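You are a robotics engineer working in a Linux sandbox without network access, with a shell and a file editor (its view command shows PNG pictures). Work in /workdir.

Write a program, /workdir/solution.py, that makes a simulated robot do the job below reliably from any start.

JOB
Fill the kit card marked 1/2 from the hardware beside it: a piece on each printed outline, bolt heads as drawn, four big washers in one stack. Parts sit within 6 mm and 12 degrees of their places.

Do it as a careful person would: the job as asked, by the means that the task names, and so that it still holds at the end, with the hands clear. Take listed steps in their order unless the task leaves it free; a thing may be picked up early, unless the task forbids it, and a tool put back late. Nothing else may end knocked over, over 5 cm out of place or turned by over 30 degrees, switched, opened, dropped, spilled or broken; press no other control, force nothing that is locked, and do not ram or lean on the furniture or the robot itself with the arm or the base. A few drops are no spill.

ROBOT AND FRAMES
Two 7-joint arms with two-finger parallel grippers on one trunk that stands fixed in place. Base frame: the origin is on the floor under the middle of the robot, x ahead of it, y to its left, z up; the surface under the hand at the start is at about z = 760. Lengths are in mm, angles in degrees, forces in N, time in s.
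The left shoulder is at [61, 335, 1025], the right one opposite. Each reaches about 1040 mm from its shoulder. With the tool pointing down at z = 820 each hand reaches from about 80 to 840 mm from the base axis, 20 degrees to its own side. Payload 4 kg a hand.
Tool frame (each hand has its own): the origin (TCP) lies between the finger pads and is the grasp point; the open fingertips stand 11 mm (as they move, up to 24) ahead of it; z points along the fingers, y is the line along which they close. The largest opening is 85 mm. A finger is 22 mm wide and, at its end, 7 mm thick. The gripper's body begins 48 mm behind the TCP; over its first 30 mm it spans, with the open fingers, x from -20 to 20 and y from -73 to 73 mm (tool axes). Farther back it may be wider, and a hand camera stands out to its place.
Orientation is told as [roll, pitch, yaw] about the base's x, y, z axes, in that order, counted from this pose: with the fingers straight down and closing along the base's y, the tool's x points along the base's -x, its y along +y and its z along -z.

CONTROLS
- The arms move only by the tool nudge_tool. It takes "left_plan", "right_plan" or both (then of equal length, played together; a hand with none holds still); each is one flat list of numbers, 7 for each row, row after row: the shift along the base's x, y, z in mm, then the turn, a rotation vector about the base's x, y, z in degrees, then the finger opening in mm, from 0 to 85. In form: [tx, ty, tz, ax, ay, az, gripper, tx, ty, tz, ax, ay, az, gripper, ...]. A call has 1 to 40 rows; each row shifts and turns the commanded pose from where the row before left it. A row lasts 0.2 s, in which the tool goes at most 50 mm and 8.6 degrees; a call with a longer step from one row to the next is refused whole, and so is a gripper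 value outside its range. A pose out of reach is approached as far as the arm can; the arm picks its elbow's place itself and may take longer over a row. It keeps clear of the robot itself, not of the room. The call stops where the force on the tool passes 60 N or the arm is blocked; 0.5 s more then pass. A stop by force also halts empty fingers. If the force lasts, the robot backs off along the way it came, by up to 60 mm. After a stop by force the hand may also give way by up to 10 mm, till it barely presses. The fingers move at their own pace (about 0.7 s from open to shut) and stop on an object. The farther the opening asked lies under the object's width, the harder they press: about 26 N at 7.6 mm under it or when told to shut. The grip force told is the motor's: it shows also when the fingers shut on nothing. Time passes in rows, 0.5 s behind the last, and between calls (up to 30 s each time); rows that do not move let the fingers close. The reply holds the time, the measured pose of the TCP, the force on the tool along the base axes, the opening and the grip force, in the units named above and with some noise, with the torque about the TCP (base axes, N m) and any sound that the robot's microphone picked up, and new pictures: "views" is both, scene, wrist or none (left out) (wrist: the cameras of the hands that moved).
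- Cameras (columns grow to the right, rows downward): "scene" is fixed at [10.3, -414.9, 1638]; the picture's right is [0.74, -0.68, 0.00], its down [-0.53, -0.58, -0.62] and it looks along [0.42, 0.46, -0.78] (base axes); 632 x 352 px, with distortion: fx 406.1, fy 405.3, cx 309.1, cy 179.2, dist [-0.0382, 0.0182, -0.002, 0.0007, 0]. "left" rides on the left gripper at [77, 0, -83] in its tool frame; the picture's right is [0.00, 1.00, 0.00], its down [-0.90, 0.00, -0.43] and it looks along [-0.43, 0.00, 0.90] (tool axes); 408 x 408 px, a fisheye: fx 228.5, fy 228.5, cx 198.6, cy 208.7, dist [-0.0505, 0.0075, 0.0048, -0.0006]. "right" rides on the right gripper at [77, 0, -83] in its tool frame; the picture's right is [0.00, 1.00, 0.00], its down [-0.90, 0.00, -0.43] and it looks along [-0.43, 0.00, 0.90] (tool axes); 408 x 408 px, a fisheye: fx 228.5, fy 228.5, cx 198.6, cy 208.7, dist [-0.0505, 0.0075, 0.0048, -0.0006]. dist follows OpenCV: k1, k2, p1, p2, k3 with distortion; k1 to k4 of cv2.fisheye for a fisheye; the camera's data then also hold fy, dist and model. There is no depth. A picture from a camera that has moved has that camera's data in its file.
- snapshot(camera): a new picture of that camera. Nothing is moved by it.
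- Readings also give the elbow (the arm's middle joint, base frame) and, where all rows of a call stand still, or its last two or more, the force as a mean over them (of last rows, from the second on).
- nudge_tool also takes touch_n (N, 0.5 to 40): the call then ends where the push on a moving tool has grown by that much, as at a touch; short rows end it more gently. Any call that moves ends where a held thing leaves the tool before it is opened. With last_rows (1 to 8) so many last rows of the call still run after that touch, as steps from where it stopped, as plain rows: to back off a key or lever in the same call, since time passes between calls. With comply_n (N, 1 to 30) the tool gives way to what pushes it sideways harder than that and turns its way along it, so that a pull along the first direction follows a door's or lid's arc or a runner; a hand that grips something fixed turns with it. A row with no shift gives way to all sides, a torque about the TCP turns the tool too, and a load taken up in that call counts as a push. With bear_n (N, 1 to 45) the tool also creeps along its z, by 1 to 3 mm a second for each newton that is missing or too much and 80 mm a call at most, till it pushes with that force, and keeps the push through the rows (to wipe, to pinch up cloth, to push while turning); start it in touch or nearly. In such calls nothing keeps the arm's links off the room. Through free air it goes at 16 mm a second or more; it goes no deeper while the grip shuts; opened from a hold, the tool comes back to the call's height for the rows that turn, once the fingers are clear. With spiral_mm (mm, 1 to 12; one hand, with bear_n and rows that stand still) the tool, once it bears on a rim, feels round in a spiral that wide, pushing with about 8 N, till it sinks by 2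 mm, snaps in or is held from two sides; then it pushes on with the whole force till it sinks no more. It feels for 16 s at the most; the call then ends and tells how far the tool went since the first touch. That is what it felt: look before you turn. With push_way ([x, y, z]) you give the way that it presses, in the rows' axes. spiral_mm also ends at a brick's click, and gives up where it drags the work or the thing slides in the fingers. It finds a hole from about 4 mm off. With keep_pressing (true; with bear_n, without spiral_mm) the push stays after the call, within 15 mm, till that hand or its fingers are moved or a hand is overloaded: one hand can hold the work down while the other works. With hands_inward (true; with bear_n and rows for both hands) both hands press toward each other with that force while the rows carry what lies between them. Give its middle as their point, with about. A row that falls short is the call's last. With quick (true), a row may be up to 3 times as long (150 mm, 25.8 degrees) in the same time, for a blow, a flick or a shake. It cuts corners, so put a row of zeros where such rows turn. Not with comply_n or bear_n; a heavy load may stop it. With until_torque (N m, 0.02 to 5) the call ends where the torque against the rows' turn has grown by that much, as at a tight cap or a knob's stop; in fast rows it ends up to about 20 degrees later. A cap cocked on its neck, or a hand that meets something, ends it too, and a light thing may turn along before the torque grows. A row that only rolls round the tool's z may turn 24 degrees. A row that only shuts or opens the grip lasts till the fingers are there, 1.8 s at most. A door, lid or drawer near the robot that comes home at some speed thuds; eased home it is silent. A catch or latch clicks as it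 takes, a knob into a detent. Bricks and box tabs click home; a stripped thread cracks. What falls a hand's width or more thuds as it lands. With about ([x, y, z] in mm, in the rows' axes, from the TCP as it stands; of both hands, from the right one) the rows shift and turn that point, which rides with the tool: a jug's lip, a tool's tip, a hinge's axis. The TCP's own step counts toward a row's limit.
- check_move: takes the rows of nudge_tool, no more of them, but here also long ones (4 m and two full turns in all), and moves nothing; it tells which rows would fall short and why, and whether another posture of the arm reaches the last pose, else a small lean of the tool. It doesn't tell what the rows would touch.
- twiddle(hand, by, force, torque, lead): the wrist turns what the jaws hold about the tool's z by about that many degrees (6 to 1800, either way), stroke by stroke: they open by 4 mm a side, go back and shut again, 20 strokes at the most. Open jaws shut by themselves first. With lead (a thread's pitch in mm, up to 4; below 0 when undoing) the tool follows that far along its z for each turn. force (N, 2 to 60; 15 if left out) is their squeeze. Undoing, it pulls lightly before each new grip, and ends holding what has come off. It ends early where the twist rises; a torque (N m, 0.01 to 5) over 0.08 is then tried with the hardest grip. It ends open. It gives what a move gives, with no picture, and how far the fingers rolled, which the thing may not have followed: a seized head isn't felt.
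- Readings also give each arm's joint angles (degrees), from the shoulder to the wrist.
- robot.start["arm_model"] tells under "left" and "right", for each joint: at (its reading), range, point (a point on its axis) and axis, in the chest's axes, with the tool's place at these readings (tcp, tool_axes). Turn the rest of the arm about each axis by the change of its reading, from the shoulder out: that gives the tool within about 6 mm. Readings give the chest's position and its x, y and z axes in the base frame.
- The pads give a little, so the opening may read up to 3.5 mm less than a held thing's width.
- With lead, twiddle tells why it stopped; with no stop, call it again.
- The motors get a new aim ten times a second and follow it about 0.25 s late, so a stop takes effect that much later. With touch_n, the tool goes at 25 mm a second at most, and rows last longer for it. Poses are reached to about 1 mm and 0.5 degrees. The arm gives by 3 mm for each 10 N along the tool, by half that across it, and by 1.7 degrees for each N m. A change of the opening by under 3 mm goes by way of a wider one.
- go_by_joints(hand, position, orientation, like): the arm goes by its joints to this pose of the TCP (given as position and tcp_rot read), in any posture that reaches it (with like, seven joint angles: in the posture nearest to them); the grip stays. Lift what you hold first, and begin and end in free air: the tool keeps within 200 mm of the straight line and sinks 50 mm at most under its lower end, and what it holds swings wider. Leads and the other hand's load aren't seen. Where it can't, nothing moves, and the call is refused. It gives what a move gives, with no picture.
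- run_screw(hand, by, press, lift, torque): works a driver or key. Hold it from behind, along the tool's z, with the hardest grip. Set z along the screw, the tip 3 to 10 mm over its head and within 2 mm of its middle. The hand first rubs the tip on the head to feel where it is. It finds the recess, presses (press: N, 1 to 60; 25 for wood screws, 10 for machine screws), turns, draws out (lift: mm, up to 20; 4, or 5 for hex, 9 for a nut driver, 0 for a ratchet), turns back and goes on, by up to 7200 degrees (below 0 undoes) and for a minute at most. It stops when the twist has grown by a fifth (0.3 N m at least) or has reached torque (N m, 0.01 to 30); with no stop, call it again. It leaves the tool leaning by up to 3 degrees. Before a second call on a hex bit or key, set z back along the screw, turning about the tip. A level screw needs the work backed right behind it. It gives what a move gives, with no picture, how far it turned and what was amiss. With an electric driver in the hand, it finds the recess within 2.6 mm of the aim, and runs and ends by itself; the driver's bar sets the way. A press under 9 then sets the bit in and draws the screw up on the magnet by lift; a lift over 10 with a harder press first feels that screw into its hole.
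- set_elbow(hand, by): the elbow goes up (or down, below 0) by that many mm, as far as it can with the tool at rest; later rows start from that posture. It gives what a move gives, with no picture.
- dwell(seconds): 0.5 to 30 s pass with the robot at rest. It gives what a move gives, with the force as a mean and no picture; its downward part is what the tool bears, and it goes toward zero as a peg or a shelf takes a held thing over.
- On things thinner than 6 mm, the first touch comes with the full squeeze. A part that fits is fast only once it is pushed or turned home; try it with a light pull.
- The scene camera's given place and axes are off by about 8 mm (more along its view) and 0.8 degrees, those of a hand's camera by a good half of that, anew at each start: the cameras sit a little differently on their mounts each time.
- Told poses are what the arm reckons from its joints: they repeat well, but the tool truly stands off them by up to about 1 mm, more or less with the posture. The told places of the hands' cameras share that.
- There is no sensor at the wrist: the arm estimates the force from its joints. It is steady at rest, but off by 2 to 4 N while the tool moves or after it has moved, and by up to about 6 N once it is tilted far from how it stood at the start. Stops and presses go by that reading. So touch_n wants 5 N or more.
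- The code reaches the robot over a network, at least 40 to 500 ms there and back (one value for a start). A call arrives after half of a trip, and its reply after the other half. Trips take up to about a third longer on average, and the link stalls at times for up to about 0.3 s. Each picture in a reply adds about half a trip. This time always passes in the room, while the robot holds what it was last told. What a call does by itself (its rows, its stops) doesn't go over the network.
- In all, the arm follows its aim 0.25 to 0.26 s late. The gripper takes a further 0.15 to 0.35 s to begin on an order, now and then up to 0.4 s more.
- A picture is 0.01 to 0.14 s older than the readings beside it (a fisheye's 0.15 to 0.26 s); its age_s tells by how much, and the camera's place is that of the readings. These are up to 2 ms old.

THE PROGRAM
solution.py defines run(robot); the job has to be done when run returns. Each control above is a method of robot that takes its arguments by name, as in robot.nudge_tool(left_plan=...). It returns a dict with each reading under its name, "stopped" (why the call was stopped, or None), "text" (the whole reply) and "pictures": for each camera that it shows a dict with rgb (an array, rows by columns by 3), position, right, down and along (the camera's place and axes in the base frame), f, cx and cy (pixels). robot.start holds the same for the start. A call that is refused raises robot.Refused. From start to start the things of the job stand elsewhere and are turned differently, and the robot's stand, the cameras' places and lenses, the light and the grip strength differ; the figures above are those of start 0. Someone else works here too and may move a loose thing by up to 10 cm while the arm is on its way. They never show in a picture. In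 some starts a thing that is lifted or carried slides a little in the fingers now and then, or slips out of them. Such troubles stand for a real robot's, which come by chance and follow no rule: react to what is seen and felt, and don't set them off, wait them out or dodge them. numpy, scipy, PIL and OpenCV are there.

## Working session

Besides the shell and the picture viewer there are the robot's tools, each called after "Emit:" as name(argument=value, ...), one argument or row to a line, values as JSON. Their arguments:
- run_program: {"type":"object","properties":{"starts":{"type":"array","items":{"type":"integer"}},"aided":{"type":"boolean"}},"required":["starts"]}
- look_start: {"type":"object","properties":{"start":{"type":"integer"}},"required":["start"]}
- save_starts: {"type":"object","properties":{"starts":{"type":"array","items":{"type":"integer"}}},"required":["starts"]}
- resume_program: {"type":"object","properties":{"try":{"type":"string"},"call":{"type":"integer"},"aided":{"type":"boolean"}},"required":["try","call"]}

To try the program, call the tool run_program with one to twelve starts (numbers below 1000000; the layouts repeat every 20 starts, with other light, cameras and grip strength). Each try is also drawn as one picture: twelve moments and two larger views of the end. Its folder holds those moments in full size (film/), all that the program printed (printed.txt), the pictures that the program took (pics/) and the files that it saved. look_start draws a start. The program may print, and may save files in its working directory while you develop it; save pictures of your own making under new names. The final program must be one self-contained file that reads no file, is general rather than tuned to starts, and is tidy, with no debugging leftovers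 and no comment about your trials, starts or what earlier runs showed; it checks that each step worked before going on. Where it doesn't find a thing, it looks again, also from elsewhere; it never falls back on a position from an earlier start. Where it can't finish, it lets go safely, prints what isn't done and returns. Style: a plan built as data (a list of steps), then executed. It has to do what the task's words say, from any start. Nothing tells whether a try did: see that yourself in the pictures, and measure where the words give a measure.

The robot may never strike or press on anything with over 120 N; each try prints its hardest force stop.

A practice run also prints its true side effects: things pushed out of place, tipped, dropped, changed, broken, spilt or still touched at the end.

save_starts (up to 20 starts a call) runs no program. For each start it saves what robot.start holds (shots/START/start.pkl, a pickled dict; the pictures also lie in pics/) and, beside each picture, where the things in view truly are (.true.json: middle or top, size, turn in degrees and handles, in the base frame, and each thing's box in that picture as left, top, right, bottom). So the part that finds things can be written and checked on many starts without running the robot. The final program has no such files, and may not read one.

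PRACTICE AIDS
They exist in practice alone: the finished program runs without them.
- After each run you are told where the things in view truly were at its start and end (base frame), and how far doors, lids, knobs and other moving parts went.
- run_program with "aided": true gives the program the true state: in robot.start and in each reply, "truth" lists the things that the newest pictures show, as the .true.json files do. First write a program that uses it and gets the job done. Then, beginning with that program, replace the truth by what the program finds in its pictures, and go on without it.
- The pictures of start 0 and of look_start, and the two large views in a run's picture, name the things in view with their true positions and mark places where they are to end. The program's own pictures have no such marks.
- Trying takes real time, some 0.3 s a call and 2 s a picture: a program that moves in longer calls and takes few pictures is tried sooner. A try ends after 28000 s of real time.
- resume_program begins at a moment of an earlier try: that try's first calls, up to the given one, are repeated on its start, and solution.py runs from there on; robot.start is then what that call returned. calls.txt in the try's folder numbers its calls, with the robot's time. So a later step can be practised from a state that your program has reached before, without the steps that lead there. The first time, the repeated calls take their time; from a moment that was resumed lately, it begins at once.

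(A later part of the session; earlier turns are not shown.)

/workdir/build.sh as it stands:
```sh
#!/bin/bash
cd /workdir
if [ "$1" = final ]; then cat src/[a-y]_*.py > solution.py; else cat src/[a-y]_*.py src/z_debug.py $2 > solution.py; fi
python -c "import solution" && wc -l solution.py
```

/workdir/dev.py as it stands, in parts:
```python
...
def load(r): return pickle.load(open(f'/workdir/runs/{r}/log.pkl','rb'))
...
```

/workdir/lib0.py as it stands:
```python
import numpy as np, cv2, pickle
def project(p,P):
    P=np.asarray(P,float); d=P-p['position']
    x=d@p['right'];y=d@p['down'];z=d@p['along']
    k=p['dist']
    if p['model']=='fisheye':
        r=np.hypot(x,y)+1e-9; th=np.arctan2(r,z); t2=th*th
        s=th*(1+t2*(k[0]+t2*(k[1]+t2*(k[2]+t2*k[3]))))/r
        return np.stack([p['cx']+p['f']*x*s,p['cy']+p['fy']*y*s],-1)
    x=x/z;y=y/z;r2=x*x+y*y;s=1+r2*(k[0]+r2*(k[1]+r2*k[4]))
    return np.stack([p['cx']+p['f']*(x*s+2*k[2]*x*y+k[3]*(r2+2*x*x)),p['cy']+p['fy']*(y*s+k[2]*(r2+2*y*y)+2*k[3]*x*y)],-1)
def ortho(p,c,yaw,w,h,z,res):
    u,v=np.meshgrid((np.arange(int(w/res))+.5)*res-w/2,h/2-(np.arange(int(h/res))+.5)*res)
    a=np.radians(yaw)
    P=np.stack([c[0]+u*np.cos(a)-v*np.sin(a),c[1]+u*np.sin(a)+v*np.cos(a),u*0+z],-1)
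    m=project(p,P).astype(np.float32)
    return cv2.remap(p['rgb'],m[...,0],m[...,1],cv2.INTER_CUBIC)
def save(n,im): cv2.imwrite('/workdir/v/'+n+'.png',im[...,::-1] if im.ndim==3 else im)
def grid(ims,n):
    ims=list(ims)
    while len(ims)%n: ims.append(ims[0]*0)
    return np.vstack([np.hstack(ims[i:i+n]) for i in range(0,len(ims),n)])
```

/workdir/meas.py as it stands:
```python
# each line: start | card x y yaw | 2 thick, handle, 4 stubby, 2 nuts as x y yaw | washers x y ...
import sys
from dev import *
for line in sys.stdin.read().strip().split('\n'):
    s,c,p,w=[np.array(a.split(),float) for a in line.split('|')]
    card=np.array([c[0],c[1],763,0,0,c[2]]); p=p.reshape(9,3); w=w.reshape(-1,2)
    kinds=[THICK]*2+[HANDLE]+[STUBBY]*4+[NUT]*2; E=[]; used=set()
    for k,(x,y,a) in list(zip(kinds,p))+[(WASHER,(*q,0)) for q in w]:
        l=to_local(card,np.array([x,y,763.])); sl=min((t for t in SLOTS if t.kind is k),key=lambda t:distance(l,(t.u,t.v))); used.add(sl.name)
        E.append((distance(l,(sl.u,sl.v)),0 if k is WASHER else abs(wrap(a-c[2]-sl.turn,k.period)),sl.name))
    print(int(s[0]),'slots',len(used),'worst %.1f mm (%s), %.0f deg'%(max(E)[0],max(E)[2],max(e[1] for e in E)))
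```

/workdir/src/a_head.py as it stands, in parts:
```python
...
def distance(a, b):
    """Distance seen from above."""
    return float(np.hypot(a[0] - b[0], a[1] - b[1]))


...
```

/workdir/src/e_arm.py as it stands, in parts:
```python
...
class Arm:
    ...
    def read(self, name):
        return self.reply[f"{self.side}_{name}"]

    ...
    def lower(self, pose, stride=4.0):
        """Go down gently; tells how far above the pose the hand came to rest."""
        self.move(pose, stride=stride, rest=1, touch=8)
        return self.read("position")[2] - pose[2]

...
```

Emit:
run_program(
  starts=[548190,659231,760373,871414,982556,193697,204738],
)

```text
start 548190: the program ran to its end; ended at 650 s after 215 calls; force stops 0; side effects: none; picture: runs/030_start548190/film.png
truly, at the start (base frame, mm): pivot hardware card middle [506.0, 4.0, 761.0], turned -96.0 degrees; thick pivot bolt middle [485.0, 175.0, 770.0], turned 3.0 degrees; thick pivot bolt middle [544.0, 293.0, 770.0], turned -89.0 degrees; handle bolt middle [443.0, 229.0, 768.0], turned 175.0 degrees; stubby bolt middle [432.0, -173.0, 768.0], turned -4.0 degrees; stubby bolt middle [416.0, -243.0, 768.0], turned 3.0 degrees; stubby bolt middle [479.0, -311.0, 768.0], turned 24.0 degrees; stubby bolt middle [498.0, -197.0, 768.0], turned 1.0 degrees; big lock nut middle [499.0, -436.0, 768.0], turned -34.0 degrees; big lock nut middle [498.0, -259.0, 768.0], turned -125.0 degrees; big washer middle [599.0, -202.0, 781.0], turned -85.0 degrees; big washer middle [603.0, -251.0, 781.0], turned -85.0 degrees; big washer middle [607.0, -301.0, 781.0], turned -85.0 degrees; big washer middle [612.0, -351.0, 781.0], turned -85.0 degrees; washer strip middle [605.0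, -276.0, 770.0], turned -85.0 degrees; battery fan vanes middle [789.0, 292.0, 1025.0], turned to 0.0 degrees (shut 0.0, open 180.0)
truly, at the end (base frame, mm): pivot hardware card middle [506.0, 4.0, 761.0], turned -96.0 degrees; thick pivot bolt middle [570.0, 21.0, 773.0], turned -95.0 degrees; thick pivot bolt middle [536.0, 25.0, 773.0], turned -96.0 degrees; handle bolt middle [503.0, 55.0, 770.0], turned -95.0 degrees; stubby bolt middle [462.0, 101.0, 770.0], turned -6.0 degrees; stubby bolt middle [455.0, 44.0, 770.0], turned -6.0 degrees; stubby bolt middle [451.0, 15.0, 770.0], turned -6.0 degrees; stubby bolt middle [459.0, 73.0, 770.0], turned -6.0 degrees; big lock nut middle [436.0, -75.0, 771.0], turned -36.0 degrees; big lock nut middle [441.0, -33.0, 771.0], turned -96.0 degrees; big washer middle [495.0, -83.0, 764.0], turned -104.0 degrees; big washer middle [495.0, -83.0, 767.0], turned -88.0 degrees; big washer middle [495.0, -83.0, 770.0], turned -94.0 degrees; big washer middle [495.0, -83.0, 773.0], turned -94.0 degrees; washer strip middle [605.0, -276.0, 770.0], turned -85.0 degrees; battery fan vanes middle [789.0, 292.0, 1025.0], turned to 0.0 degrees (shut 0.0, open 180.0)
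truly, parts that move: battery fan vanes turns from 0 (shut) to 180 (open) degrees: 0 at the start, 0 to 0 on the way, 0 at the end; battery fan speed dial turns from 0 (shut) to 120 (open) degrees: 0 at the start, 0 to 0 on the way, 0 at the end
washer stack: the part is not on its outline; looking again
The card is filled.

start 659231: the program ran to its end; ended at 846 s after 256 calls; force stops 0; side effects: none; picture: runs/030_start659231/film.png
truly, at the start (base frame, mm): pivot hardware card middle [456.0, 38.0, 761.0], turned -84.0 degrees; thick pivot bolt middle [435.0, 225.0, 770.0], turned 3.0 degrees; thick pivot bolt middle [430.0, 285.0, 770.0], turned -2.0 degrees; handle bolt middle [457.0, 368.0, 768.0], turned 80.0 degrees; stubby bolt middle [362.0, -133.0, 768.0], turned -16.0 degrees; stubby bolt middle [393.0, -183.0, 768.0], turned 14.0 degrees; stubby bolt middle [374.0, -235.0, 768.0], turned -15.0 degrees; stubby bolt middle [452.0, -125.0, 768.0], turned 20.0 degrees; big lock nut middle [497.0, -377.0, 768.0], turned 155.0 degrees; big lock nut middle [443.0, -296.0, 768.0], turned 110.0 degrees; big washer middle [539.0, -154.0, 781.0], turned -83.0 degrees; big washer middle [545.0, -203.0, 781.0], turned -83.0 degrees; big washer middle [551.0, -253.0, 781.0], turned -83.0 degrees; big washer middle [557.0, -302.0, 781.0], turned -83.0 degrees; washer strip middle [548.0, -228.0, 770.0], turned -83.0 degrees; battery fan vanes middle [738.0, 342.0, 1025.0], turned to 0.0 degrees (shut 0.0, open 180.0)
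truly, at the end (base frame, mm): pivot hardware card middle [456.0, 38.0, 761.0], turned -84.0 degrees; thick pivot bolt middle [517.0, 66.0, 773.0], turned -84.0 degrees; thick pivot bolt middle [482.0, 64.0, 773.0], turned -84.0 degrees; handle bolt middle [444.0, 85.0, 770.0], turned -84.0 degrees; stubby bolt middle [397.0, 95.0, 770.0], turned 6.0 degrees; stubby bolt middle [400.0, 67.0, 770.0], turned 5.0 degrees; stubby bolt middle [402.0, 37.0, 770.0], turned 5.0 degrees; stubby bolt middle [393.0, 124.0, 770.0], turned 5.0 degrees; big lock nut middle [403.0, -54.0, 771.0], turned 155.0 degrees; big lock nut middle [400.0, -12.0, 771.0], turned 95.0 degrees; big washer middle [463.0, -50.0, 764.0], turned -83.0 degrees; big washer middle [463.0, -50.0, 767.0], turned -84.0 degrees; big washer middle [463.0, -50.0, 770.0], turned -84.0 degrees; big washer middle [463.0, -50.0, 773.0], turned -84.0 degrees; washer strip middle [548.0, -228.0, 770.0], turned -83.0 degrees; battery fan vanes middle [738.0, 342.0, 1025.0], turned to 0.0 degrees (shut 0.0, open 180.0)
truly, parts that move: battery fan vanes turns from 0 (shut) to 180 (open) degrees: 0 at the start, 0 to 0 on the way, 0 at the end; battery fan speed dial turns from 0 (shut) to 120 (open) degrees: 0 at the start, 0 to 0 on the way, 0 at the end
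washer stack: the part is not on its outline; looking again
Not done: washer stack

start 760373: the program ran to its end; ended at 508 s after 189 calls; force stops 0; side effects: none; picture: runs/030_start760373/film.png
truly, at the start (base frame, mm): pivot hardware card middle [397.0, 53.0, 761.0], turned -83.0 degrees; thick pivot bolt middle [385.0, 225.0, 770.0], turned 3.0 degrees; thick pivot bolt middle [380.0, 285.0, 770.0], turned -2.0 degrees; handle bolt middle [339.0, 374.0, 768.0], turned 109.0 degrees; stubby bolt middle [320.0, -126.0, 768.0], turned -8.0 degrees; stubby bolt middle [365.0, -196.0, 768.0], turned 11.0 degrees; stubby bolt middle [323.0, -279.0, 768.0], turned -3.0 degrees; stubby bolt middle [396.0, -138.0, 768.0], turned 32.0 degrees; big lock nut middle [411.0, -343.0, 768.0], turned 117.0 degrees; big lock nut middle [332.0, -354.0, 768.0], turned 50.0 degrees; big washer middle [473.0, -127.0, 781.0], turned -88.0 degrees; big washer middle [475.0, -177.0, 781.0], turned -88.0 degrees; big washer middle [476.0, -227.0, 781.0], turned -88.0 degrees; big washer middle [477.0, -277.0, 781.0], turned -88.0 degrees; reject bin middle [640.0, 175.0, 805.0], turned 90.0 degrees; battery fan vanes middle [688.0, 342.0, 1025.0], turned to 0.0 degrees (shut 0.0, open 180.0)
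truly, at the end (base frame, mm): pivot hardware card middle [397.0, 53.0, 761.0], turned -82.0 degrees; thick pivot bolt middle [457.0, 83.0, 773.0], turned -83.0 degrees; thick pivot bolt middle [421.0, 79.0, 773.0], turned -83.0 degrees; handle bolt middle [382.0, 100.0, 770.0], turned -82.0 degrees; stubby bolt middle [335.0, 108.0, 770.0], turned 7.0 degrees; stubby bolt middle [339.0, 81.0, 770.0], turned 8.0 degrees; stubby bolt middle [341.0, 51.0, 770.0], turned 8.0 degrees; stubby bolt middle [332.0, 137.0, 770.0], turned 8.0 degrees; big lock nut middle [342.0, 1.0, 771.0], turned 98.0 degrees; big lock nut middle [347.0, -41.0, 771.0], turned 38.0 degrees; big washer middle [407.0, -35.0, 764.0], turned -82.0 degrees; big washer middle [407.0, -35.0, 767.0], turned -82.0 degrees; big washer middle [407.0, -35.0, 770.0], turned -82.0 degrees; big washer middle [407.0, -35.0, 773.0], turned -82.0 degrees; washer strip middle [475.0, -202.0, 770.0], turned -88.0 degrees; battery fan vanes middle [688.0, 342.0, 1025.0], turned to 0.0 degrees (shut 0.0, open 180.0)
truly, parts that move: battery fan vanes turns from 0 (shut) to 180 (open) degrees: 0 at the start, 0 to 0 on the way, 0 at the end
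The card is filled.

start 871414: the program ran to its end; ended at 494 s after 191 calls; force stops 0; side effects: none; picture: runs/030_start871414/film.png
truly, at the start (base frame, mm): pivot hardware card middle [443.0, -46.0, 761.0], turned -98.0 degrees; thick pivot bolt middle [435.0, 125.0, 770.0], turned 3.0 degrees; thick pivot bolt middle [502.0, 249.0, 770.0], turned 96.0 degrees; handle bolt middle [392.0, 280.0, 768.0], turned -162.0 degrees; stubby bolt middle [370.0, -229.0, 768.0], turned -3.0 degrees; stubby bolt middle [367.0, -294.0, 768.0], turned 9.0 degrees; stubby bolt middle [448.0, -298.0, 768.0], turned -21.0 degrees; stubby bolt middle [458.0, -225.0, 768.0], turned 29.0 degrees; big lock nut middle [406.0, -443.0, 768.0], turned -111.0 degrees; big lock nut middle [411.0, -387.0, 768.0], turned -68.0 degrees; big washer middle [564.0, -234.0, 781.0], turned -99.0 degrees; big washer middle [556.0, -283.0, 781.0], turned -99.0 degrees; big washer middle [548.0, -332.0, 781.0], turned -99.0 degrees; big washer middle [540.0, -382.0, 781.0], turned -99.0 degrees; washer strip middle [552.0, -308.0, 770.0], turned -99.0 degrees; battery fan vanes middle [739.0, 242.0, 1025.0], turned to 0.0 degrees (shut 0.0, open 180.0)
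truly, at the end (base frame, mm): pivot hardware card middle [443.0, -46.0, 761.0], turned -98.0 degrees; thick pivot bolt middle [511.0, -33.0, 773.0], turned -98.0 degrees; thick pivot bolt middle [474.0, -28.0, 773.0], turned -98.0 degrees; handle bolt middle [443.0, 6.0, 770.0], turned -98.0 degrees; stubby bolt middle [398.0, 26.0, 770.0], turned -8.0 degrees; stubby bolt middle [389.0, -32.0, 770.0], turned -8.0 degrees; stubby bolt middle [393.0, -4.0, 770.0], turned -8.0 degrees; stubby bolt middle [403.0, 53.0, 770.0], turned -8.0 degrees; big lock nut middle [371.0, -122.0, 771.0], turned -98.0 degrees; big lock nut middle [376.0, -80.0, 771.0], turned -38.0 degrees; big washer middle [428.0, -131.0, 764.0], turned -98.0 degrees; big washer middle [428.0, -131.0, 767.0], turned -112.0 degrees; big washer middle [429.0, -131.0, 770.0], turned -99.0 degrees; big washer middle [429.0, -131.0, 773.0], turned -99.0 degrees; washer strip middle [552.0, -308.0, 770.0], turned -99.0 degrees; battery fan vanes middle [739.0, 242.0, 1025.0], turned to 0.0 degrees (shut 0.0, open 180.0)
truly, parts that move: battery fan vanes turns from 0 (shut) to 180 (open) degrees: 0 at the start, 0 to 0 on the way, 0 at the end; battery fan speed dial turns from 0 (shut) to 120 (open) degrees: 0 at the start, 0 to 0 on the way, 0 at the end
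The card is filled.

start 982556: the program ran to its end; ended at 525 s after 193 calls; force stops 0; side effects: none; picture: runs/030_start982556/film.png
truly, at the start (base frame, mm): pivot hardware card middle [452.0, -63.0, 761.0], turned -90.0 degrees; thick pivot bolt middle [406.0, 120.0, 770.0], turned -5.0 degrees; thick pivot bolt middle [430.0, 185.0, 770.0], turned -2.0 degrees; handle bolt middle [473.0, 345.0, 768.0], turned -31.0 degrees; stubby bolt middle [342.0, -222.0, 768.0], turned -11.0 degrees; stubby bolt middle [349.0, -276.0, 768.0], turned 17.0 degrees; stubby bolt middle [457.0, -298.0, 768.0], turned -30.0 degrees; stubby bolt middle [415.0, -223.0, 768.0], turned 17.0 degrees; big lock nut middle [415.0, -445.0, 768.0], turned 59.0 degrees; big lock nut middle [384.0, -381.0, 768.0], turned -164.0 degrees; big washer middle [542.0, -274.0, 781.0], turned -94.0 degrees; big washer middle [538.0, -323.0, 781.0], turned -94.0 degrees; big washer middle [534.0, -373.0, 781.0], turned -94.0 degrees; big washer middle [530.0, -423.0, 781.0], turned -94.0 degrees; washer strip middle [536.0, -348.0, 770.0], turned -94.0 degrees; thin long bolt middle [701.0, -540.0, 780.0], turned -42.0 degrees
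truly, at the end (base frame, mm): pivot hardware card middle [452.0, -63.0, 761.0], turned -90.0 degrees; thick pivot bolt middle [515.0, -39.0, 773.0], turned -91.0 degrees; thick pivot bolt middle [481.0, -39.0, 773.0], turned -90.0 degrees; handle bolt middle [444.0, -13.0, 770.0], turned -90.0 degrees; stubby bolt middle [399.0, 30.0, 770.0], turned 0.0 degrees; stubby bolt middle [398.0, -28.0, 770.0], turned 0.0 degrees; stubby bolt middle [398.0, 0.0, 770.0], turned 0.0 degrees; stubby bolt middle [398.0, -56.0, 770.0], turned -1.0 degrees; big lock nut middle [390.0, -148.0, 771.0], turned 89.0 degrees; big lock nut middle [390.0, -105.0, 771.0], turned -151.0 degrees; big washer middle [449.0, -150.0, 764.0], turned -90.0 degrees; big washer middle [449.0, -150.0, 767.0], turned -90.0 degrees; big washer middle [449.0, -150.0, 770.0], turned -90.0 degrees; big washer middle [449.0, -150.0, 773.0], turned -90.0 degrees; washer strip middle [536.0, -348.0, 770.0], turned -94.0 degrees; battery fan vanes middle [739.0, 242.0, 1025.0], turned to 0.0 degrees (shut 0.0, open 180.0)
truly, parts that move: battery fan vanes turns from 0 (shut) to 180 (open) degrees: 0 at the start, 0 to 0 on the way, 0 at the end
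The card is filled.

start 193697: the program ran to its end; ended at 543 s after 192 calls; force stops 0; side effects: none; picture: runs/030_start193697/film.png
truly, at the start (base frame, mm): pivot hardware card middle [403.0, -94.0, 761.0], turned -93.0 degrees; thick pivot bolt middle [385.0, 75.0, 770.0], turned 3.0 degrees; thick pivot bolt middle [351.0, 180.0, 770.0], turned 149.0 degrees; handle bolt middle [395.0, 284.0, 768.0], turned -152.0 degrees; stubby bolt middle [326.0, -283.0, 768.0], turned -10.0 degrees; stubby bolt middle [335.0, -328.0, 768.0], turned -8.0 degrees; stubby bolt middle [422.0, -403.0, 768.0], turned -19.0 degrees; stubby bolt middle [419.0, -280.0, 768.0], turned 17.0 degrees; big lock nut middle [442.0, -340.0, 768.0], turned 169.0 degrees; big lock nut middle [344.0, -462.0, 768.0], turned 127.0 degrees; big washer middle [499.0, -277.0, 781.0], turned -91.0 degrees; big washer middle [498.0, -327.0, 781.0], turned -91.0 degrees; big washer middle [497.0, -377.0, 781.0], turned -91.0 degrees; big washer middle [496.0, -427.0, 781.0], turned -91.0 degrees; thin long bolt middle [693.0, -571.0, 815.0], turned 109.0 degrees; thin long bolt middle [695.0, -525.0, 798.0], turned 136.0 degrees
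truly, at the end (base frame, mm): pivot hardware card middle [403.0, -94.0, 761.0], turned -93.0 degrees; thick pivot bolt middle [467.0, -74.0, 773.0], turned -94.0 degrees; thick pivot bolt middle [434.0, -73.0, 773.0], turned -94.0 degrees; handle bolt middle [399.0, -44.0, 770.0], turned -93.0 degrees; stubby bolt middle [353.0, -28.0, 770.0], turned -3.0 degrees; stubby bolt middle [352.0, -56.0, 770.0], turned -3.0 degrees; stubby bolt middle [350.0, -86.0, 770.0], turned -4.0 degrees; stubby bolt middle [355.0, 2.0, 770.0], turned -3.0 degrees; big lock nut middle [340.0, -135.0, 771.0], turned 146.0 degrees; big lock nut middle [338.0, -176.0, 771.0], turned 146.0 degrees; big washer middle [397.0, -181.0, 764.0], turned -94.0 degrees; big washer middle [397.0, -181.0, 767.0], turned -94.0 degrees; big washer middle [397.0, -181.0, 770.0], turned -94.0 degrees; big washer middle [397.0, -181.0, 773.0], turned -94.0 degrees; washer strip middle [498.0, -352.0, 770.0], turned -91.0 degrees; battery fan vanes middle [689.0, 192.0, 1025.0], turned to 0.0 degrees (shut 0.0, open 180.0)
truly, parts that move: battery fan vanes turns from 0 (shut) to 180 (open) degrees: 0 at the start, 0 to 0 on the way, 0 at the end
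The card is filled.

start 204738: the program ran to its end; ended at 480 s after 189 calls; force stops 0; side effects: none; picture: runs/030_start204738/film.png
truly, at the start (base frame, mm): pivot hardware card middle [398.0, -50.0, 761.0], turned -82.0 degrees; thick pivot bolt middle [366.0, 107.0, 770.0], turned 15.0 degrees; thick pivot bolt middle [380.0, 185.0, 770.0], turned -2.0 degrees; handle bolt middle [435.0, 291.0, 768.0], turned 97.0 degrees; stubby bolt middle [309.0, -232.0, 768.0], turned -22.0 degrees; stubby bolt middle [359.0, -281.0, 768.0], turned -6.0 degrees; stubby bolt middle [325.0, -365.0, 768.0], turned 19.0 degrees; stubby bolt middle [388.0, -222.0, 768.0], turned -4.0 degrees; big lock nut middle [362.0, -468.0, 768.0], turned -12.0 degrees; big lock nut middle [303.0, -306.0, 768.0], turned -15.0 degrees; big washer middle [495.0, -225.0, 781.0], turned -90.0 degrees; big washer middle [495.0, -275.0, 781.0], turned -90.0 degrees; big washer middle [495.0, -325.0, 781.0], turned -90.0 degrees; big washer middle [495.0, -375.0, 781.0], turned -90.0 degrees; battery fan vanes middle [689.0, 242.0, 1025.0], turned to 0.0 degrees (shut 0.0, open 180.0); reject bin middle [640.0, 75.0, 805.0], turned 90.0 degrees
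truly, at the end (base frame, mm): pivot hardware card middle [399.0, -49.0, 761.0], turned -82.0 degrees; thick pivot bolt middle [457.0, -16.0, 773.0], turned -82.0 degrees; thick pivot bolt middle [423.0, -21.0, 773.0], turned -82.0 degrees; handle bolt middle [381.0, 1.0, 770.0], turned -82.0 degrees; stubby bolt middle [337.0, 4.0, 770.0], turned 8.0 degrees; stubby bolt middle [340.0, -22.0, 770.0], turned 8.0 degrees; stubby bolt middle [346.0, -53.0, 770.0], turned 8.0 degrees; stubby bolt middle [333.0, 35.0, 770.0], turned 8.0 degrees; big lock nut middle [349.0, -143.0, 771.0], turned -21.0 degrees; big lock nut middle [343.0, -101.0, 771.0], turned -22.0 degrees; big washer middle [409.0, -136.0, 764.0], turned -82.0 degrees; big washer middle [409.0, -136.0, 767.0], turned -82.0 degrees; big washer middle [409.0, -136.0, 770.0], turned -82.0 degrees; big washer middle [409.0, -136.0, 773.0], turned -82.0 degrees; washer strip middle [495.0, -300.0, 770.0], turned -90.0 degrees; battery fan vanes middle [689.0, 242.0, 1025.0], turned to 0.0 degrees (shut 0.0, open 180.0)
truly, parts that move: battery fan vanes turns from 0 (shut) to 180 (open) degrees: 0 at the start, 0 to 0 on the way, 0 at the end
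The card is filled.
```

```bash
cd /workdir; python meas.py <<'E'
71300|514 -2 -86|577 25 -86 540 23 -86 502 48 -86 455 58 4 457 28 4 460 1 4 454 86 4 456 -50 154 459 -92 34|519 -90
82442|387 -52 -94|452 -31 -94 417 -30 -93 383 -3 -93 339 43 -3 335 -14 -3 333 -44 -4 337 15 -4 323 -92 87 320 -134 -154|380 -139
93583|508 -18 -92|574 3 -92 537 4 -92 503 32 -93 457 48 -2 455 19 -2 454 -11 -2 459 76 -2 445 -59 -32 443 -101 -92|503 -104
104724|339 -113 -91|403 -92 -91 367 -90 -91 332 -64 -91 285 -109 -2 286 -45 0 286 -78 -1 287 -19 -1 276 -155 148 276 -198 89|336 -200
215865|561 22 -93|625 42 -93 591 44 -94 556 75 -93 512 88 -4 510 60 -4 508 31 -3 515 117 -3 498 -17 146 495 -59 -34|554 -66
326907|444 38 -100|510 50 -99 476 56 -100 445 88 -100 406 137 -10 391 51 -10 396 81 -10 402 108 -10 369 -36 -100 377 6 80|428 -49
437049|336 -5 -88|399 20 -89 364 20 -88 328 45 -88 280 86 2 281 28 2 282 -2 2 281 58 2 277 -50 -147 278 -91 -88|337 -92
548190|506 4 -96|570 21 -95 536 25 -96 503 55 -95 462 101 -6 455 44 -6 451 15 -6 459 73 -6 436 -75 -36 441 -33 -96|495 -83
659231|456 38 -84|517 66 -84 482 64 -84 444 85 -84 397 95 6 400 67 5 402 37 5 393 124 5 403 -54 155 400 -12 95|463 -50
760373|397 53 -82|457 83 -83 421 79 -83 382 100 -82 335 108 7 339 81 8 341 51 8 332 137 8 342 1 98 347 -41 38|407 -35
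871414|443 -46 -98|511 -33 -98 474 -28 -98 443 6 -98 398 26 -8 389 -32 -8 393 -4 -8 403 53 -8 371 -122 -98 376 -80 -38|428 -131 429 -131
982556|452 -63 -90|515 -39 -91 481 -39 -90 444 -13 -90 399 30 0 398 -28 0 398 0 0 398 -56 -1 390 -148 89 390 -105 -151|449 -150
193697|403 -94 -93|467 -74 -94 434 -73 -94 399 -44 -93 353 -28 -3 352 -56 -3 350 -86 -4 355 2 -3 340 -135 146 338 -176 146|397 -181
204738|399 -49 -82|457 -16 -82 423 -21 -82 381 1 -82 337 4 8 340 -22 8 346 -53 8 333 35 8 349 -143 -21 343 -101 -22|409 -136
E
sed -n 100,106p runs/030_start659231/calls.txt | cut -c1-300; grep -i -E "touch|stop" runs/030_start659231/calls.txt | cut -c1-120 | tail -5; ls runs/030_start659231/pics | wc -l; python ev.py 027 026 025 | grep probes | cut -c1-160; python - <<'E'
from dev import *
for d in sorted(glob.glob('/workdir/runs/028*')):
    L=pickle.load(open(d+'/log.pkl','rb'))
    print(d[-10:],[(r['right_position'][2],r['right_contact_force'][2]) for t,r,_ in L if t.endswith('count_stack/lower')])
E
```

```text
71300 slots 10 worst 2.3 mm (thick bolt 1), 0 deg
82442 slots 10 worst 2.5 mm (handle bolt), 1 deg
93583 slots 10 worst 2.3 mm (thick bolt 1), 1 deg
104724 slots 10 worst 3.1 mm (stubby bolt 2), 1 deg
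215865 slots 10 worst 3.1 mm (stubby bolt 1), 1 deg
326907 slots 10 worst 2.4 mm (stubby bolt 4), 1 deg
437049 slots 10 worst 1.9 mm (handle bolt), 1 deg
548190 slots 10 worst 2.0 mm (stubby bolt 4), 1 deg
659231 slots 10 worst 3.2 mm (handle bolt), 1 deg
760373 slots 10 worst 2.7 mm (thick bolt 1), 1 deg
871414 slots 10 worst 3.0 mm (thick bolt 1), 0 deg
982556 slots 10 worst 1.0 mm (stubby bolt 1), 1 deg
193697 slots 10 worst 1.9 mm (handle bolt), 1 deg
204738 slots 10 worst 3.0 mm (handle bolt), 1 deg
100 325.1 s nudge_tool
101 327.2 s nudge_tool
102 328.6 s nudge_tool
103 331.6 s nudge_tool
104 335.0 s nudge_tool
105 336.4 s nudge_tool
106 337.8 s nudge_tool
246
    probes [789.5, 792.3, 789.5, 789.5, 792.2, 792.3, 789.5, 789.5, 792.6, 795.3, 798.2, 798.3]
    probes [789.1, 789.4, 789.0, 789.3, 789.2, 792.0, 789.4, 792.0, 792.4, 795.1, 795.1, 794.9, 798.2, 797.9]
    probes [789.5, 789.4, 789.3, 792.1, 792.4, 789.4, 789.4, 792.5, 795.4, 795.4, 795.3, 798.2, 798.2]
    probes [789.5, 789.6, 789.6, 792.5, 795.4, 795.3, 795.4, 798.4, 795.5, 798.2, 798.3]
    probes [789.3, 792.1, 795.0, 795.3, 795.1, 798.0, 797.9]
    probes [789.5, 792.5, 795.1, 798.1, 797.9]
    probes [789.9, 792.7, 795.6, 798.4, 798.5]
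    probes [789.9, 792.7, 795.6, 798.3, 798.5]
    probes [789.4, 792.6, 792.5, 795.5, 798.1, 798.3]
    probes [789.9, 790.0, 793.0, 795.7, 798.5, 798.5]
    probes [786.2, 789.5, 789.6, 792.6, 792.4, 795.2, 798.1, 798.2]
    probes [789.4, 792.2, 792.2, 795.3, 795.3, 798.2, 798.2]
    probes [789.7, 792.5, 795.4, 798.2, 798.4]
_start1006 [(789.6, 3.4), (792.6, 3.5), (795.3, 2.3), (798.3, 3.9), (798.3, 2.7)]
_start2019 [(789.6, 4.0), (792.4, 2.4), (795.1, 3.3), (798.0, 2.7), (798.1, 1.5)]
_start3012 [(789.4, -1.1), (792.3, 0.8), (795.0, 0.9), (798.0, 0.7), (798.0, 0.8)]
_start4001 [(789.4, 0.3), (792.1, 0.4), (795.3, 1.0), (798.2, 1.0), (798.0, 0.3)]
_start5008 [(789.7, 0.3), (792.4, 2.2), (795.3, 0.9), (798.4, 0.8), (798.3, 1.1)]
_start6015 [(789.6, 0.2), (792.3, 1.3), (795.0, 0.7), (797.9, 0.5), (798.2, 1.8)]
```

```bash
cd /workdir; cp solution.py final_v1.py; ./build.sh
```

```text
1428 solution.py
```

Emit:
run_program(
  starts=[659231,548190],
  aided=true,
)

```text
start 659231: the program ran to its end; ended at 886 s after 267 calls; force stops 0; side effects: none; picture: runs/031_start659231/film.png
truly, at the start (base frame, mm): pivot hardware card middle [456.0, 38.0, 761.0], turned -84.0 degrees; thick pivot bolt middle [435.0, 225.0, 770.0], turned 3.0 degrees; thick pivot bolt middle [430.0, 285.0, 770.0], turned -2.0 degrees; handle bolt middle [457.0, 368.0, 768.0], turned 80.0 degrees; stubby bolt middle [362.0, -133.0, 768.0], turned -16.0 degrees; stubby bolt middle [393.0, -183.0, 768.0], turned 14.0 degrees; stubby bolt middle [374.0, -235.0, 768.0], turned -15.0 degrees; stubby bolt middle [452.0, -125.0, 768.0], turned 20.0 degrees; big lock nut middle [497.0, -377.0, 768.0], turned 155.0 degrees; big lock nut middle [443.0,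 -296.0, 768.0], turned 110.0 degrees; big washer middle [539.0, -154.0, 781.0], turned -83.0 degrees; big washer middle [545.0, -203.0, 781.0], turned -83.0 degrees; big washer middle [551.0, -253.0, 781.0], turned -83.0 degrees; big washer middle [557.0, -302.0, 781.0], turned -83.0 degrees; washer strip middle [548.0, -228.0, 770.0], turned -83.0 degrees; battery fan vanes middle [738.0, 342.0, 1025.0], turned to 0.0 degrees (shut 0.0, open 180.0)
truly, at the end (base frame, mm): pivot hardware card middle [456.0, 38.0, 761.0], turned -84.0 degrees; thick pivot bolt middle [518.0, 68.0, 773.0], turned -84.0 degrees; thick pivot bolt middle [482.0, 64.0, 773.0], turned -84.0 degrees; handle bolt middle [443.0, 85.0, 770.0], turned -84.0 degrees; stubby bolt middle [397.0, 95.0, 770.0], turned 6.0 degrees; stubby bolt middle [399.0, 67.0, 770.0], turned 5.0 degrees; stubby bolt middle [403.0, 38.0, 770.0], turned 6.0 degrees; stubby bolt middle [393.0, 125.0, 770.0], turned 6.0 degrees; big lock nut middle [404.0, -53.0, 771.0], turned 156.0 degrees; big lock nut middle [399.0, -12.0, 771.0], turned 96.0 degrees; big washer middle [463.0, -50.0, 764.0], turned -82.0 degrees; big washer middle [464.0, -50.0, 767.0], turned -80.0 degrees; big washer middle [463.0, -49.0, 770.0], turned -157.0 degrees; big washer middle [464.0, -50.0, 773.0], turned -85.0 degrees; washer strip middle [548.0, -228.0, 770.0], turned -83.0 degrees; battery fan vanes middle [738.0, 342.0, 1025.0], turned to 0.0 degrees (shut 0.0, open 180.0)
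truly, parts that move: battery fan vanes turns from 0 (shut) to 180 (open) degrees: 0 at the start, 0 to 0 on the way, 0 at the end; battery fan speed dial turns from 0 (shut) to 120 (open) degrees: 0 at the start, 0 to 0 on the way, 0 at the end
washer stack: the part is not on its outline; looking again
washer stack: the part is not on its outline; looking again
Not done: washer stack
calls 268 pics 131

start 548190: the program ran to its end; ended at 566 s after 189 calls; force stops 0; side effects: none; picture: runs/031_start548190/film.png
truly, at the start (base frame, mm): pivot hardware card middle [506.0, 4.0, 761.0], turned -96.0 degrees; thick pivot bolt middle [485.0, 175.0, 770.0], turned 3.0 degrees; thick pivot bolt middle [544.0, 293.0, 770.0], turned -89.0 degrees; handle bolt middle [443.0, 229.0, 768.0], turned 175.0 degrees; stubby bolt middle [432.0, -173.0, 768.0], turned -4.0 degrees; stubby bolt middle [416.0, -243.0, 768.0], turned 3.0 degrees; stubby bolt middle [479.0, -311.0, 768.0], turned 24.0 degrees; stubby bolt middle [498.0, -197.0, 768.0], turned 1.0 degrees; big lock nut middle [499.0, -436.0, 768.0], turned -34.0 degrees; big lock nut middle [498.0, -259.0, 768.0], turned -125.0 degrees; big washer middle [599.0, -202.0, 781.0], turned -85.0 degrees; big washer middle [603.0, -251.0, 781.0], turned -85.0 degrees; big washer middle [607.0, -301.0, 781.0], turned -85.0 degrees; big washer middle [612.0, -351.0, 781.0], turned -85.0 degrees; washer strip middle [605.0, -276.0, 770.0], turned -85.0 degrees; battery fan vanes middle [789.0, 292.0, 1025.0], turned to 0.0 degrees (shut 0.0, open 180.0)
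truly, at the end (base frame, mm): pivot hardware card middle [506.0, 4.0, 761.0], turned -96.0 degrees; thick pivot bolt middle [570.0, 20.0, 773.0], turned -96.0 degrees; thick pivot bolt middle [536.0, 25.0, 773.0], turned -96.0 degrees; handle bolt middle [503.0, 55.0, 770.0], turned -95.0 degrees; stubby bolt middle [461.0, 101.0, 770.0], turned -6.0 degrees; stubby bolt middle [455.0, 43.0, 770.0], turned -5.0 degrees; stubby bolt middle [452.0, 15.0, 770.0], turned -6.0 degrees; stubby bolt middle [458.0, 73.0, 770.0], turned -6.0 degrees; big lock nut middle [436.0, -76.0, 771.0], turned -36.0 degrees; big lock nut middle [439.0, -34.0, 771.0], turned -155.0 degrees; big washer middle [495.0, -83.0, 764.0], turned -96.0 degrees; big washer middle [495.0, -83.0, 767.0], turned -96.0 degrees; big washer middle [495.0, -83.0, 770.0], turned -96.0 degrees; big washer middle [495.0, -83.0, 773.0], turned -96.0 degrees; washer strip middle [605.0, -276.0, 770.0], turned -85.0 degrees; battery fan vanes middle [789.0, 292.0, 1025.0], turned to 0.0 degrees (shut 0.0, open 180.0)
truly, parts that move: battery fan vanes turns from 0 (shut) to 180 (open) degrees: 0 at the start, 0 to 0 on the way, 0 at the end; battery fan speed dial turns from 0 (shut) to 120 (open) degrees: 0 at the start, 0 to 0 on the way, 0 at the end
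The card is filled.
calls 190 pics 66
```

```bash
cd /workdir; for d in runs/031*; do echo $d; grep -E "count_stack/lower|askew_washer" $d/out.txt | sed -E 's/J \[[^]]*\]//' | cut -c1-130; done
```

```text
runs/031_start548190
109 improve/count_stack/lower r 358.6 [494.7, -83.0, 789.2] [0.1, -0.2, -95.8]  F [0.5, 2.0, 1.9] w 0.0 stopped in row 14 (right h
     askew_washer None 0.2s
122 improve/count_stack/lower r 390.6 [494.8, -84.0, 792.1] [-0.1, -0.2, -95.8]  F [0.9, 2.2, 1.6] w 0.0 stopped in row 13 (right 
     askew_washer None 0.1s
135 improve/count_stack/lower r 422.9 [495.2, -83.7, 795.0] [-0.2, 0.2, -95.9]  F [-0.7, 1.9, 1.1] w 0.0 stopped in row 12 (right 
     askew_washer None 0.2s
148 improve/count_stack/lower r 456.0 [495.0, -84.0, 798.0] [-0.1, 0.1, -95.8]  F [-0.3, 2.4, 0.0] w 0.0 stopped in row 12 (right 
     askew_washer None 0.2s
162 square_stack/count_stack/lower r 490.6 [494.4, -84.2, 798.0] [-0.1, 0.0, -95.6]  F [-0.2, 0.5, 1.8] w 0.0 stopped in row 11 (r
     askew_washer None 0.2s
runs/031_start659231
109 improve/count_stack/lower r 350.6 [462.9, -49.0, 788.7] [0.0, -0.1, -84.5]  F [1.0, -0.1, 1.3] w 0.0 stopped in row 15 (right 
     askew_washer None 0.2s
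122 improve/count_stack/lower r 381.9 [462.4, -48.8, 791.6] [0.0, 0.0, -84.5]  F [2.1, -0.3, 0.2] w 0.0 stopped in row 14 (right h
     askew_washer None 0.1s
135 improve/count_stack/lower r 413.1 [463.2, -49.7, 794.7] [-0.1, 0.0, -84.3]  F [1.8, 1.0, -0.7] w 0.0 stopped in row 13 (right 
     askew_washer washer[468.1, -30.0, 764.5, 0.0]:2.07 0.2s
140 fill/count_stack/lower r 424.5 [459.5, -55.1, 791.6] [-0.1, -0.2, -114.5]  F [1.4, -0.7, 1.5] w 0.0 stopped in row 14 (right h
     askew_washer washer[468.7, -30.5, 764.5, 0.0]:2.26 0.2s
161 improve/count_stack/lower r 492.0 [462.4, -49.3, 794.5] [0.0, -0.1, -114.2]  F [1.2, 0.7, 0.1] w 0.0 stopped in row 13 (right 
     askew_washer None 0.1s
174 improve/count_stack/lower r 523.0 [462.6, -49.3, 797.4] [0.0, 0.2, -84.3]  F [-0.6, 1.5, 0.5] w 0.0 stopped in row 11 (right h
     askew_washer None 0.2s
179 fill/count_stack/lower r 534.0 [462.6, -49.3, 797.4] [0.0, -0.1, -84.4]  F [1.5, -1.2, 1.2] w 0.0 stopped in row 11 (right han
     askew_washer None 0.1s
```

```bash
cd /workdir; d=runs/031_start659231; grep -A1 -E "^1(2[4-9]|3[0-5]) " $d/out.txt | grep -v -E "^--|fit_card" | sed -E 's/J \[[^]]*\]//' | cut -c1-190; python - <<'E'
from dev import *
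L=load('031_start659231')
for i in range(118,142):
    t,r,_=L[i]
    if r['pictures']: print(i,t,[(w['centre'],w['yaw'],w.get('tilt')) for w in r['truth'] if w['name']=='big washer'])
    s=r['text']
    if 'sound' in s.lower() or 'heard' in s.lower(): print(i,[l for l in s.split('\n') if 'sound' in l.lower() or 'heard' in l.lower()])
import re
Z=[]
for d in sorted(glob.glob('/workdir/runs/0[123]*/out.txt')):
    z=np.array([eval(m)[2] for m in re.findall(r'count_stack/lower r \S+ (\[.*?\])',open(d).read())])
    if len(z)>3:
        e=(z-786.6+1.45)%2.9-1.45; Z.append(np.median(e))
print(len(Z),np.sort(Z).round(2))
E
python show.py 031_start659231 1 124 129 130 131 133 134 2>&1 | tail -3; cat show.py
```

```text
124 transfer/look_down_on/look r 387.0 [556.9, -307.1, 859.9] [0.0, 0.1, -83.3]  F [0.8, 0.2, -0.1] w 85.2  PIC
     confirm_part washer[550.9, -252.2, 781.5, 96.8]:3.31 0.0s
125 fill/improve/transfer r 389.5 [550.8, -251.9, 824.9] [-0.1, 0.0, -83.3]  F [0.7, 0.2, 0.8] w 46.4  
126 transfer/take/lower r 391.8 [550.0, -252.1, 801.7] [0.0, 0.0, -83.3]  F [1.0, 0.0, 0.4] w 46.4  
127 transfer/take/set_fingers r 393.7 [550.2, -252.1, 802.1] [0.0, 0.0, -83.3]  F [1.2, 0.2, 0.3] w 30.4  
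128 improve/transfer/rise r 395.2 [550.7, -252.0, 826.6] [0.1, 0.0, -83.3]  F [1.3, 1.5, -0.7] w 30.4  
129 improve/transfer/look r 398.9 [462.8, -49.0, 825.5] [-0.1, 0.2, -84.3]  F [-0.2, 0.9, -1.9] w 30.4  PIC
130 improve/transfer/lower r 402.1 [462.7, -48.9, 792.9] [-0.1, 0.2, -84.3]  F [-0.6, 1.2, -1.6] w 30.4  
131 transfer/let_go/set_fingers r 403.9 [462.8, -48.9, 793.1] [-0.1, 0.2, -84.3]  F [-0.6, 1.2, -1.5] w 37.6  
132 improve/transfer/rise r 405.3 [462.7, -49.2, 826.7] [0.0, 0.2, -84.3]  F [0.7, 0.5, -0.8] w 37.6  
133 count_stack/look_down_on/look r 407.5 [464.1, -71.4, 825.7] [-0.1, 0.1, -84.7]  F [2.2, 1.8, -1.7] w 85.2  PIC
134 fill/improve/count_stack r 409.6 [462.2, -49.2, 814.9] [-0.1, 0.0, -84.3]  F [1.2, 2.9, 0.7] w 0.0  
135 improve/count_stack/lower r 413.1 [463.2, -49.7, 794.7] [-0.1, 0.0, -84.3]  F [1.8, 1.0, -0.7] w 0.0 stopped in row 13 (right hand): the force on the tool changed by as much as was asked
136 improve/count_stack/rise r 414.6 [462.5, -49.6, 825.5] [0.0, 0.0, -84.4]  F [0.6, -0.5, -0.2] w 0.0  
120 count_stack/look_down_on/look [([463.0, -49.0, 764.0], -85.0, 0), ([463.0, -49.0, 767.0], -85.0, 0), ([551.0, -253.0, 781.0], -83.0, 0), ([557.0, -302.0, 781.0], -83.0, 0)]
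124 transfer/look_down_on/look [([463.0, -49.0, 764.0], -85.0, 0), ([464.0, -48.0, 767.0], -85.0, 0), ([551.0, -253.0, 781.0], -83.0, 0), ([557.0, -302.0, 781.0], -83.0, 0)]
129 improve/transfer/look [([463.0, -49.0, 764.0], -85.0, 0), ([464.0, -48.0, 767.0], -85.0, 0), ([464.0, -49.0, 805.0], -84.0, 0), ([557.0, -302.0, 781.0], -83.0, 0)]
133 count_stack/look_down_on/look [([463.0, -50.0, 764.0], -82.0, 0), ([464.0, -50.0, 767.0], -80.0, 0), ([469.0, -31.0, 768.0], -157.0, 16), ([557.0, -302.0, 781.0], -83.0, 0)]
138 count_stack/look_down_on/look [([463.0, -50.0, 764.0], -82.0, 0), ([464.0, -50.0, 767.0], -80.0, 0), ([469.0, -31.0, 768.0], -157.0, 16), ([557.0, -302.0, 781.0], -83.0, 0)]
70 [-0.8 -0.6 -0.6 -0.5 -0.3 -0.3 -0.3 -0.2 -0.2 -0.2 -0.2 -0.2 -0.2 -0.2 -0.1 -0.1 -0.1 -0.1 -0.1 -0.1 -0.1 -0.1 -0.1 -0.1 -0.1 -0.1 -0.1 -0.  -0.  -0.  -0.  -0.  -0.  -0.  -0.  -0.   0.   0.   0.
  0.   0.   0.   0.1  0.1  0.1  0.1  0.1  0.1  0.1  0.1  0.1  0.1  0.1  0.1  0.1  0.2  0.2  0.2  0.3  0.3  0.3  0.3  0.3  0.4  0.4  0.5  0.5  0.5  0.6  0.6]
    tag,r,x=L[i]; h=list(r['pictures'])[0]; return View(r,h,x['mount']),x['card']
                    ~~~~~~~~~~~~~~~~~~~^^^
IndexError: list index out of range
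import sys
from dev import *
def view(L,i):
    tag,r,x=L[i]; h=list(r['pictures'])[0]; return View(r,h,x['mount']),x['card']
if __name__=='__main__':
    L=load(sys.argv[1]); mode=sys.argv[2]; ims=[]
    for i in map(int,sys.argv[3:]):
        v,c=view(L,i)
        if mode=='d':
            D=detect_parts(v,c,list(TN.values()),()); print(i,[(d.kind.name,d.pose[[0,1,2,5]].round().tolist(),round(d.score,1)) for d in D])
            ims+=[draw(v,D,f=2),cv2.resize(np.dstack([(np.clip(greyness(v,c),0,1)**2*255).astype(np.uint8)]*3),None,fx=2,fy=2)]
        else: ims.append(cv2.resize(np.ascontiguousarray(v.picture['rgb']),None,fx=float(mode),fy=float(mode),interpolation=cv2.INTER_CUBIC))
    save('a',mosaic(ims,min(len(ims),2 if mode=='d' else 3)))
```

```bash
cd /workdir; ls runs/030_start548190/pics | grep png | tr '\n' ' ' | cut -c1-1600; python - <<'E'
from dev import *
import json
F=sorted(glob.glob('/workdir/runs/030_start548190/pics/*right.png')); ims=[]
for f in F:
    j=json.load(open(f[:-4]+'.json')); p=np.array(j['position'])
    if abs(p[2]-909)<9 and distance(p,(495,-83))<68:
        im=cv2.imread(f)[...,::-1]; im=cv2.resize(np.ascontiguousarray(im[110:290,110:290]),None,fx=2,fy=2,interpolation=cv2.INTER_CUBIC); cv2.putText(im,f[-13:-4],(4,16),0,0.6,(255,0,0),2); ims.append(im)
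save('a',mosaic(ims,4))
E
```

```text
000_left.png 000_right.png 000_scene.png 007_left.png 008_left.png 010_left.png 011_left.png 013_left.png 014_left.png 016_left.png 017_left.png 019_left.png 021_left.png 028_left.png 034_left.png 035_left.png 042_left.png 048_left.png 049_left.png 056_left.png 061_left.png 062_left.png 064_left.png 065_left.png 066_left.png 070_right.png 071_right.png 073_right.png 074_right.png 075_right.png 077_right.png 078_right.png 079_right.png 081_right.png 087_right.png 092_right.png 093_right.png 099_right.png 104_right.png 105_right.png 111_right.png 115_right.png 117_right.png 122_right.png 127_right.png 128_right.png 134_right.png 138_right.png 143_right.png 148_right.png 153_right.png 157_right.png 163_right.png 167_right.png 172_right.png 177_right.png 182_right.png 187_right.png 192_right.png 193_right.png 194_right.png 195_right.png 196_right.png 198_right.png 199_right.png 200_right.png 201_right.png 207_right.png 211_right.png 226_right.png 230_right.png 236_right.png 240_right.png 241_right.png 247_right.png 251_right.png 252_right.png 253_right.png 254_right.png 255_right.png 
```

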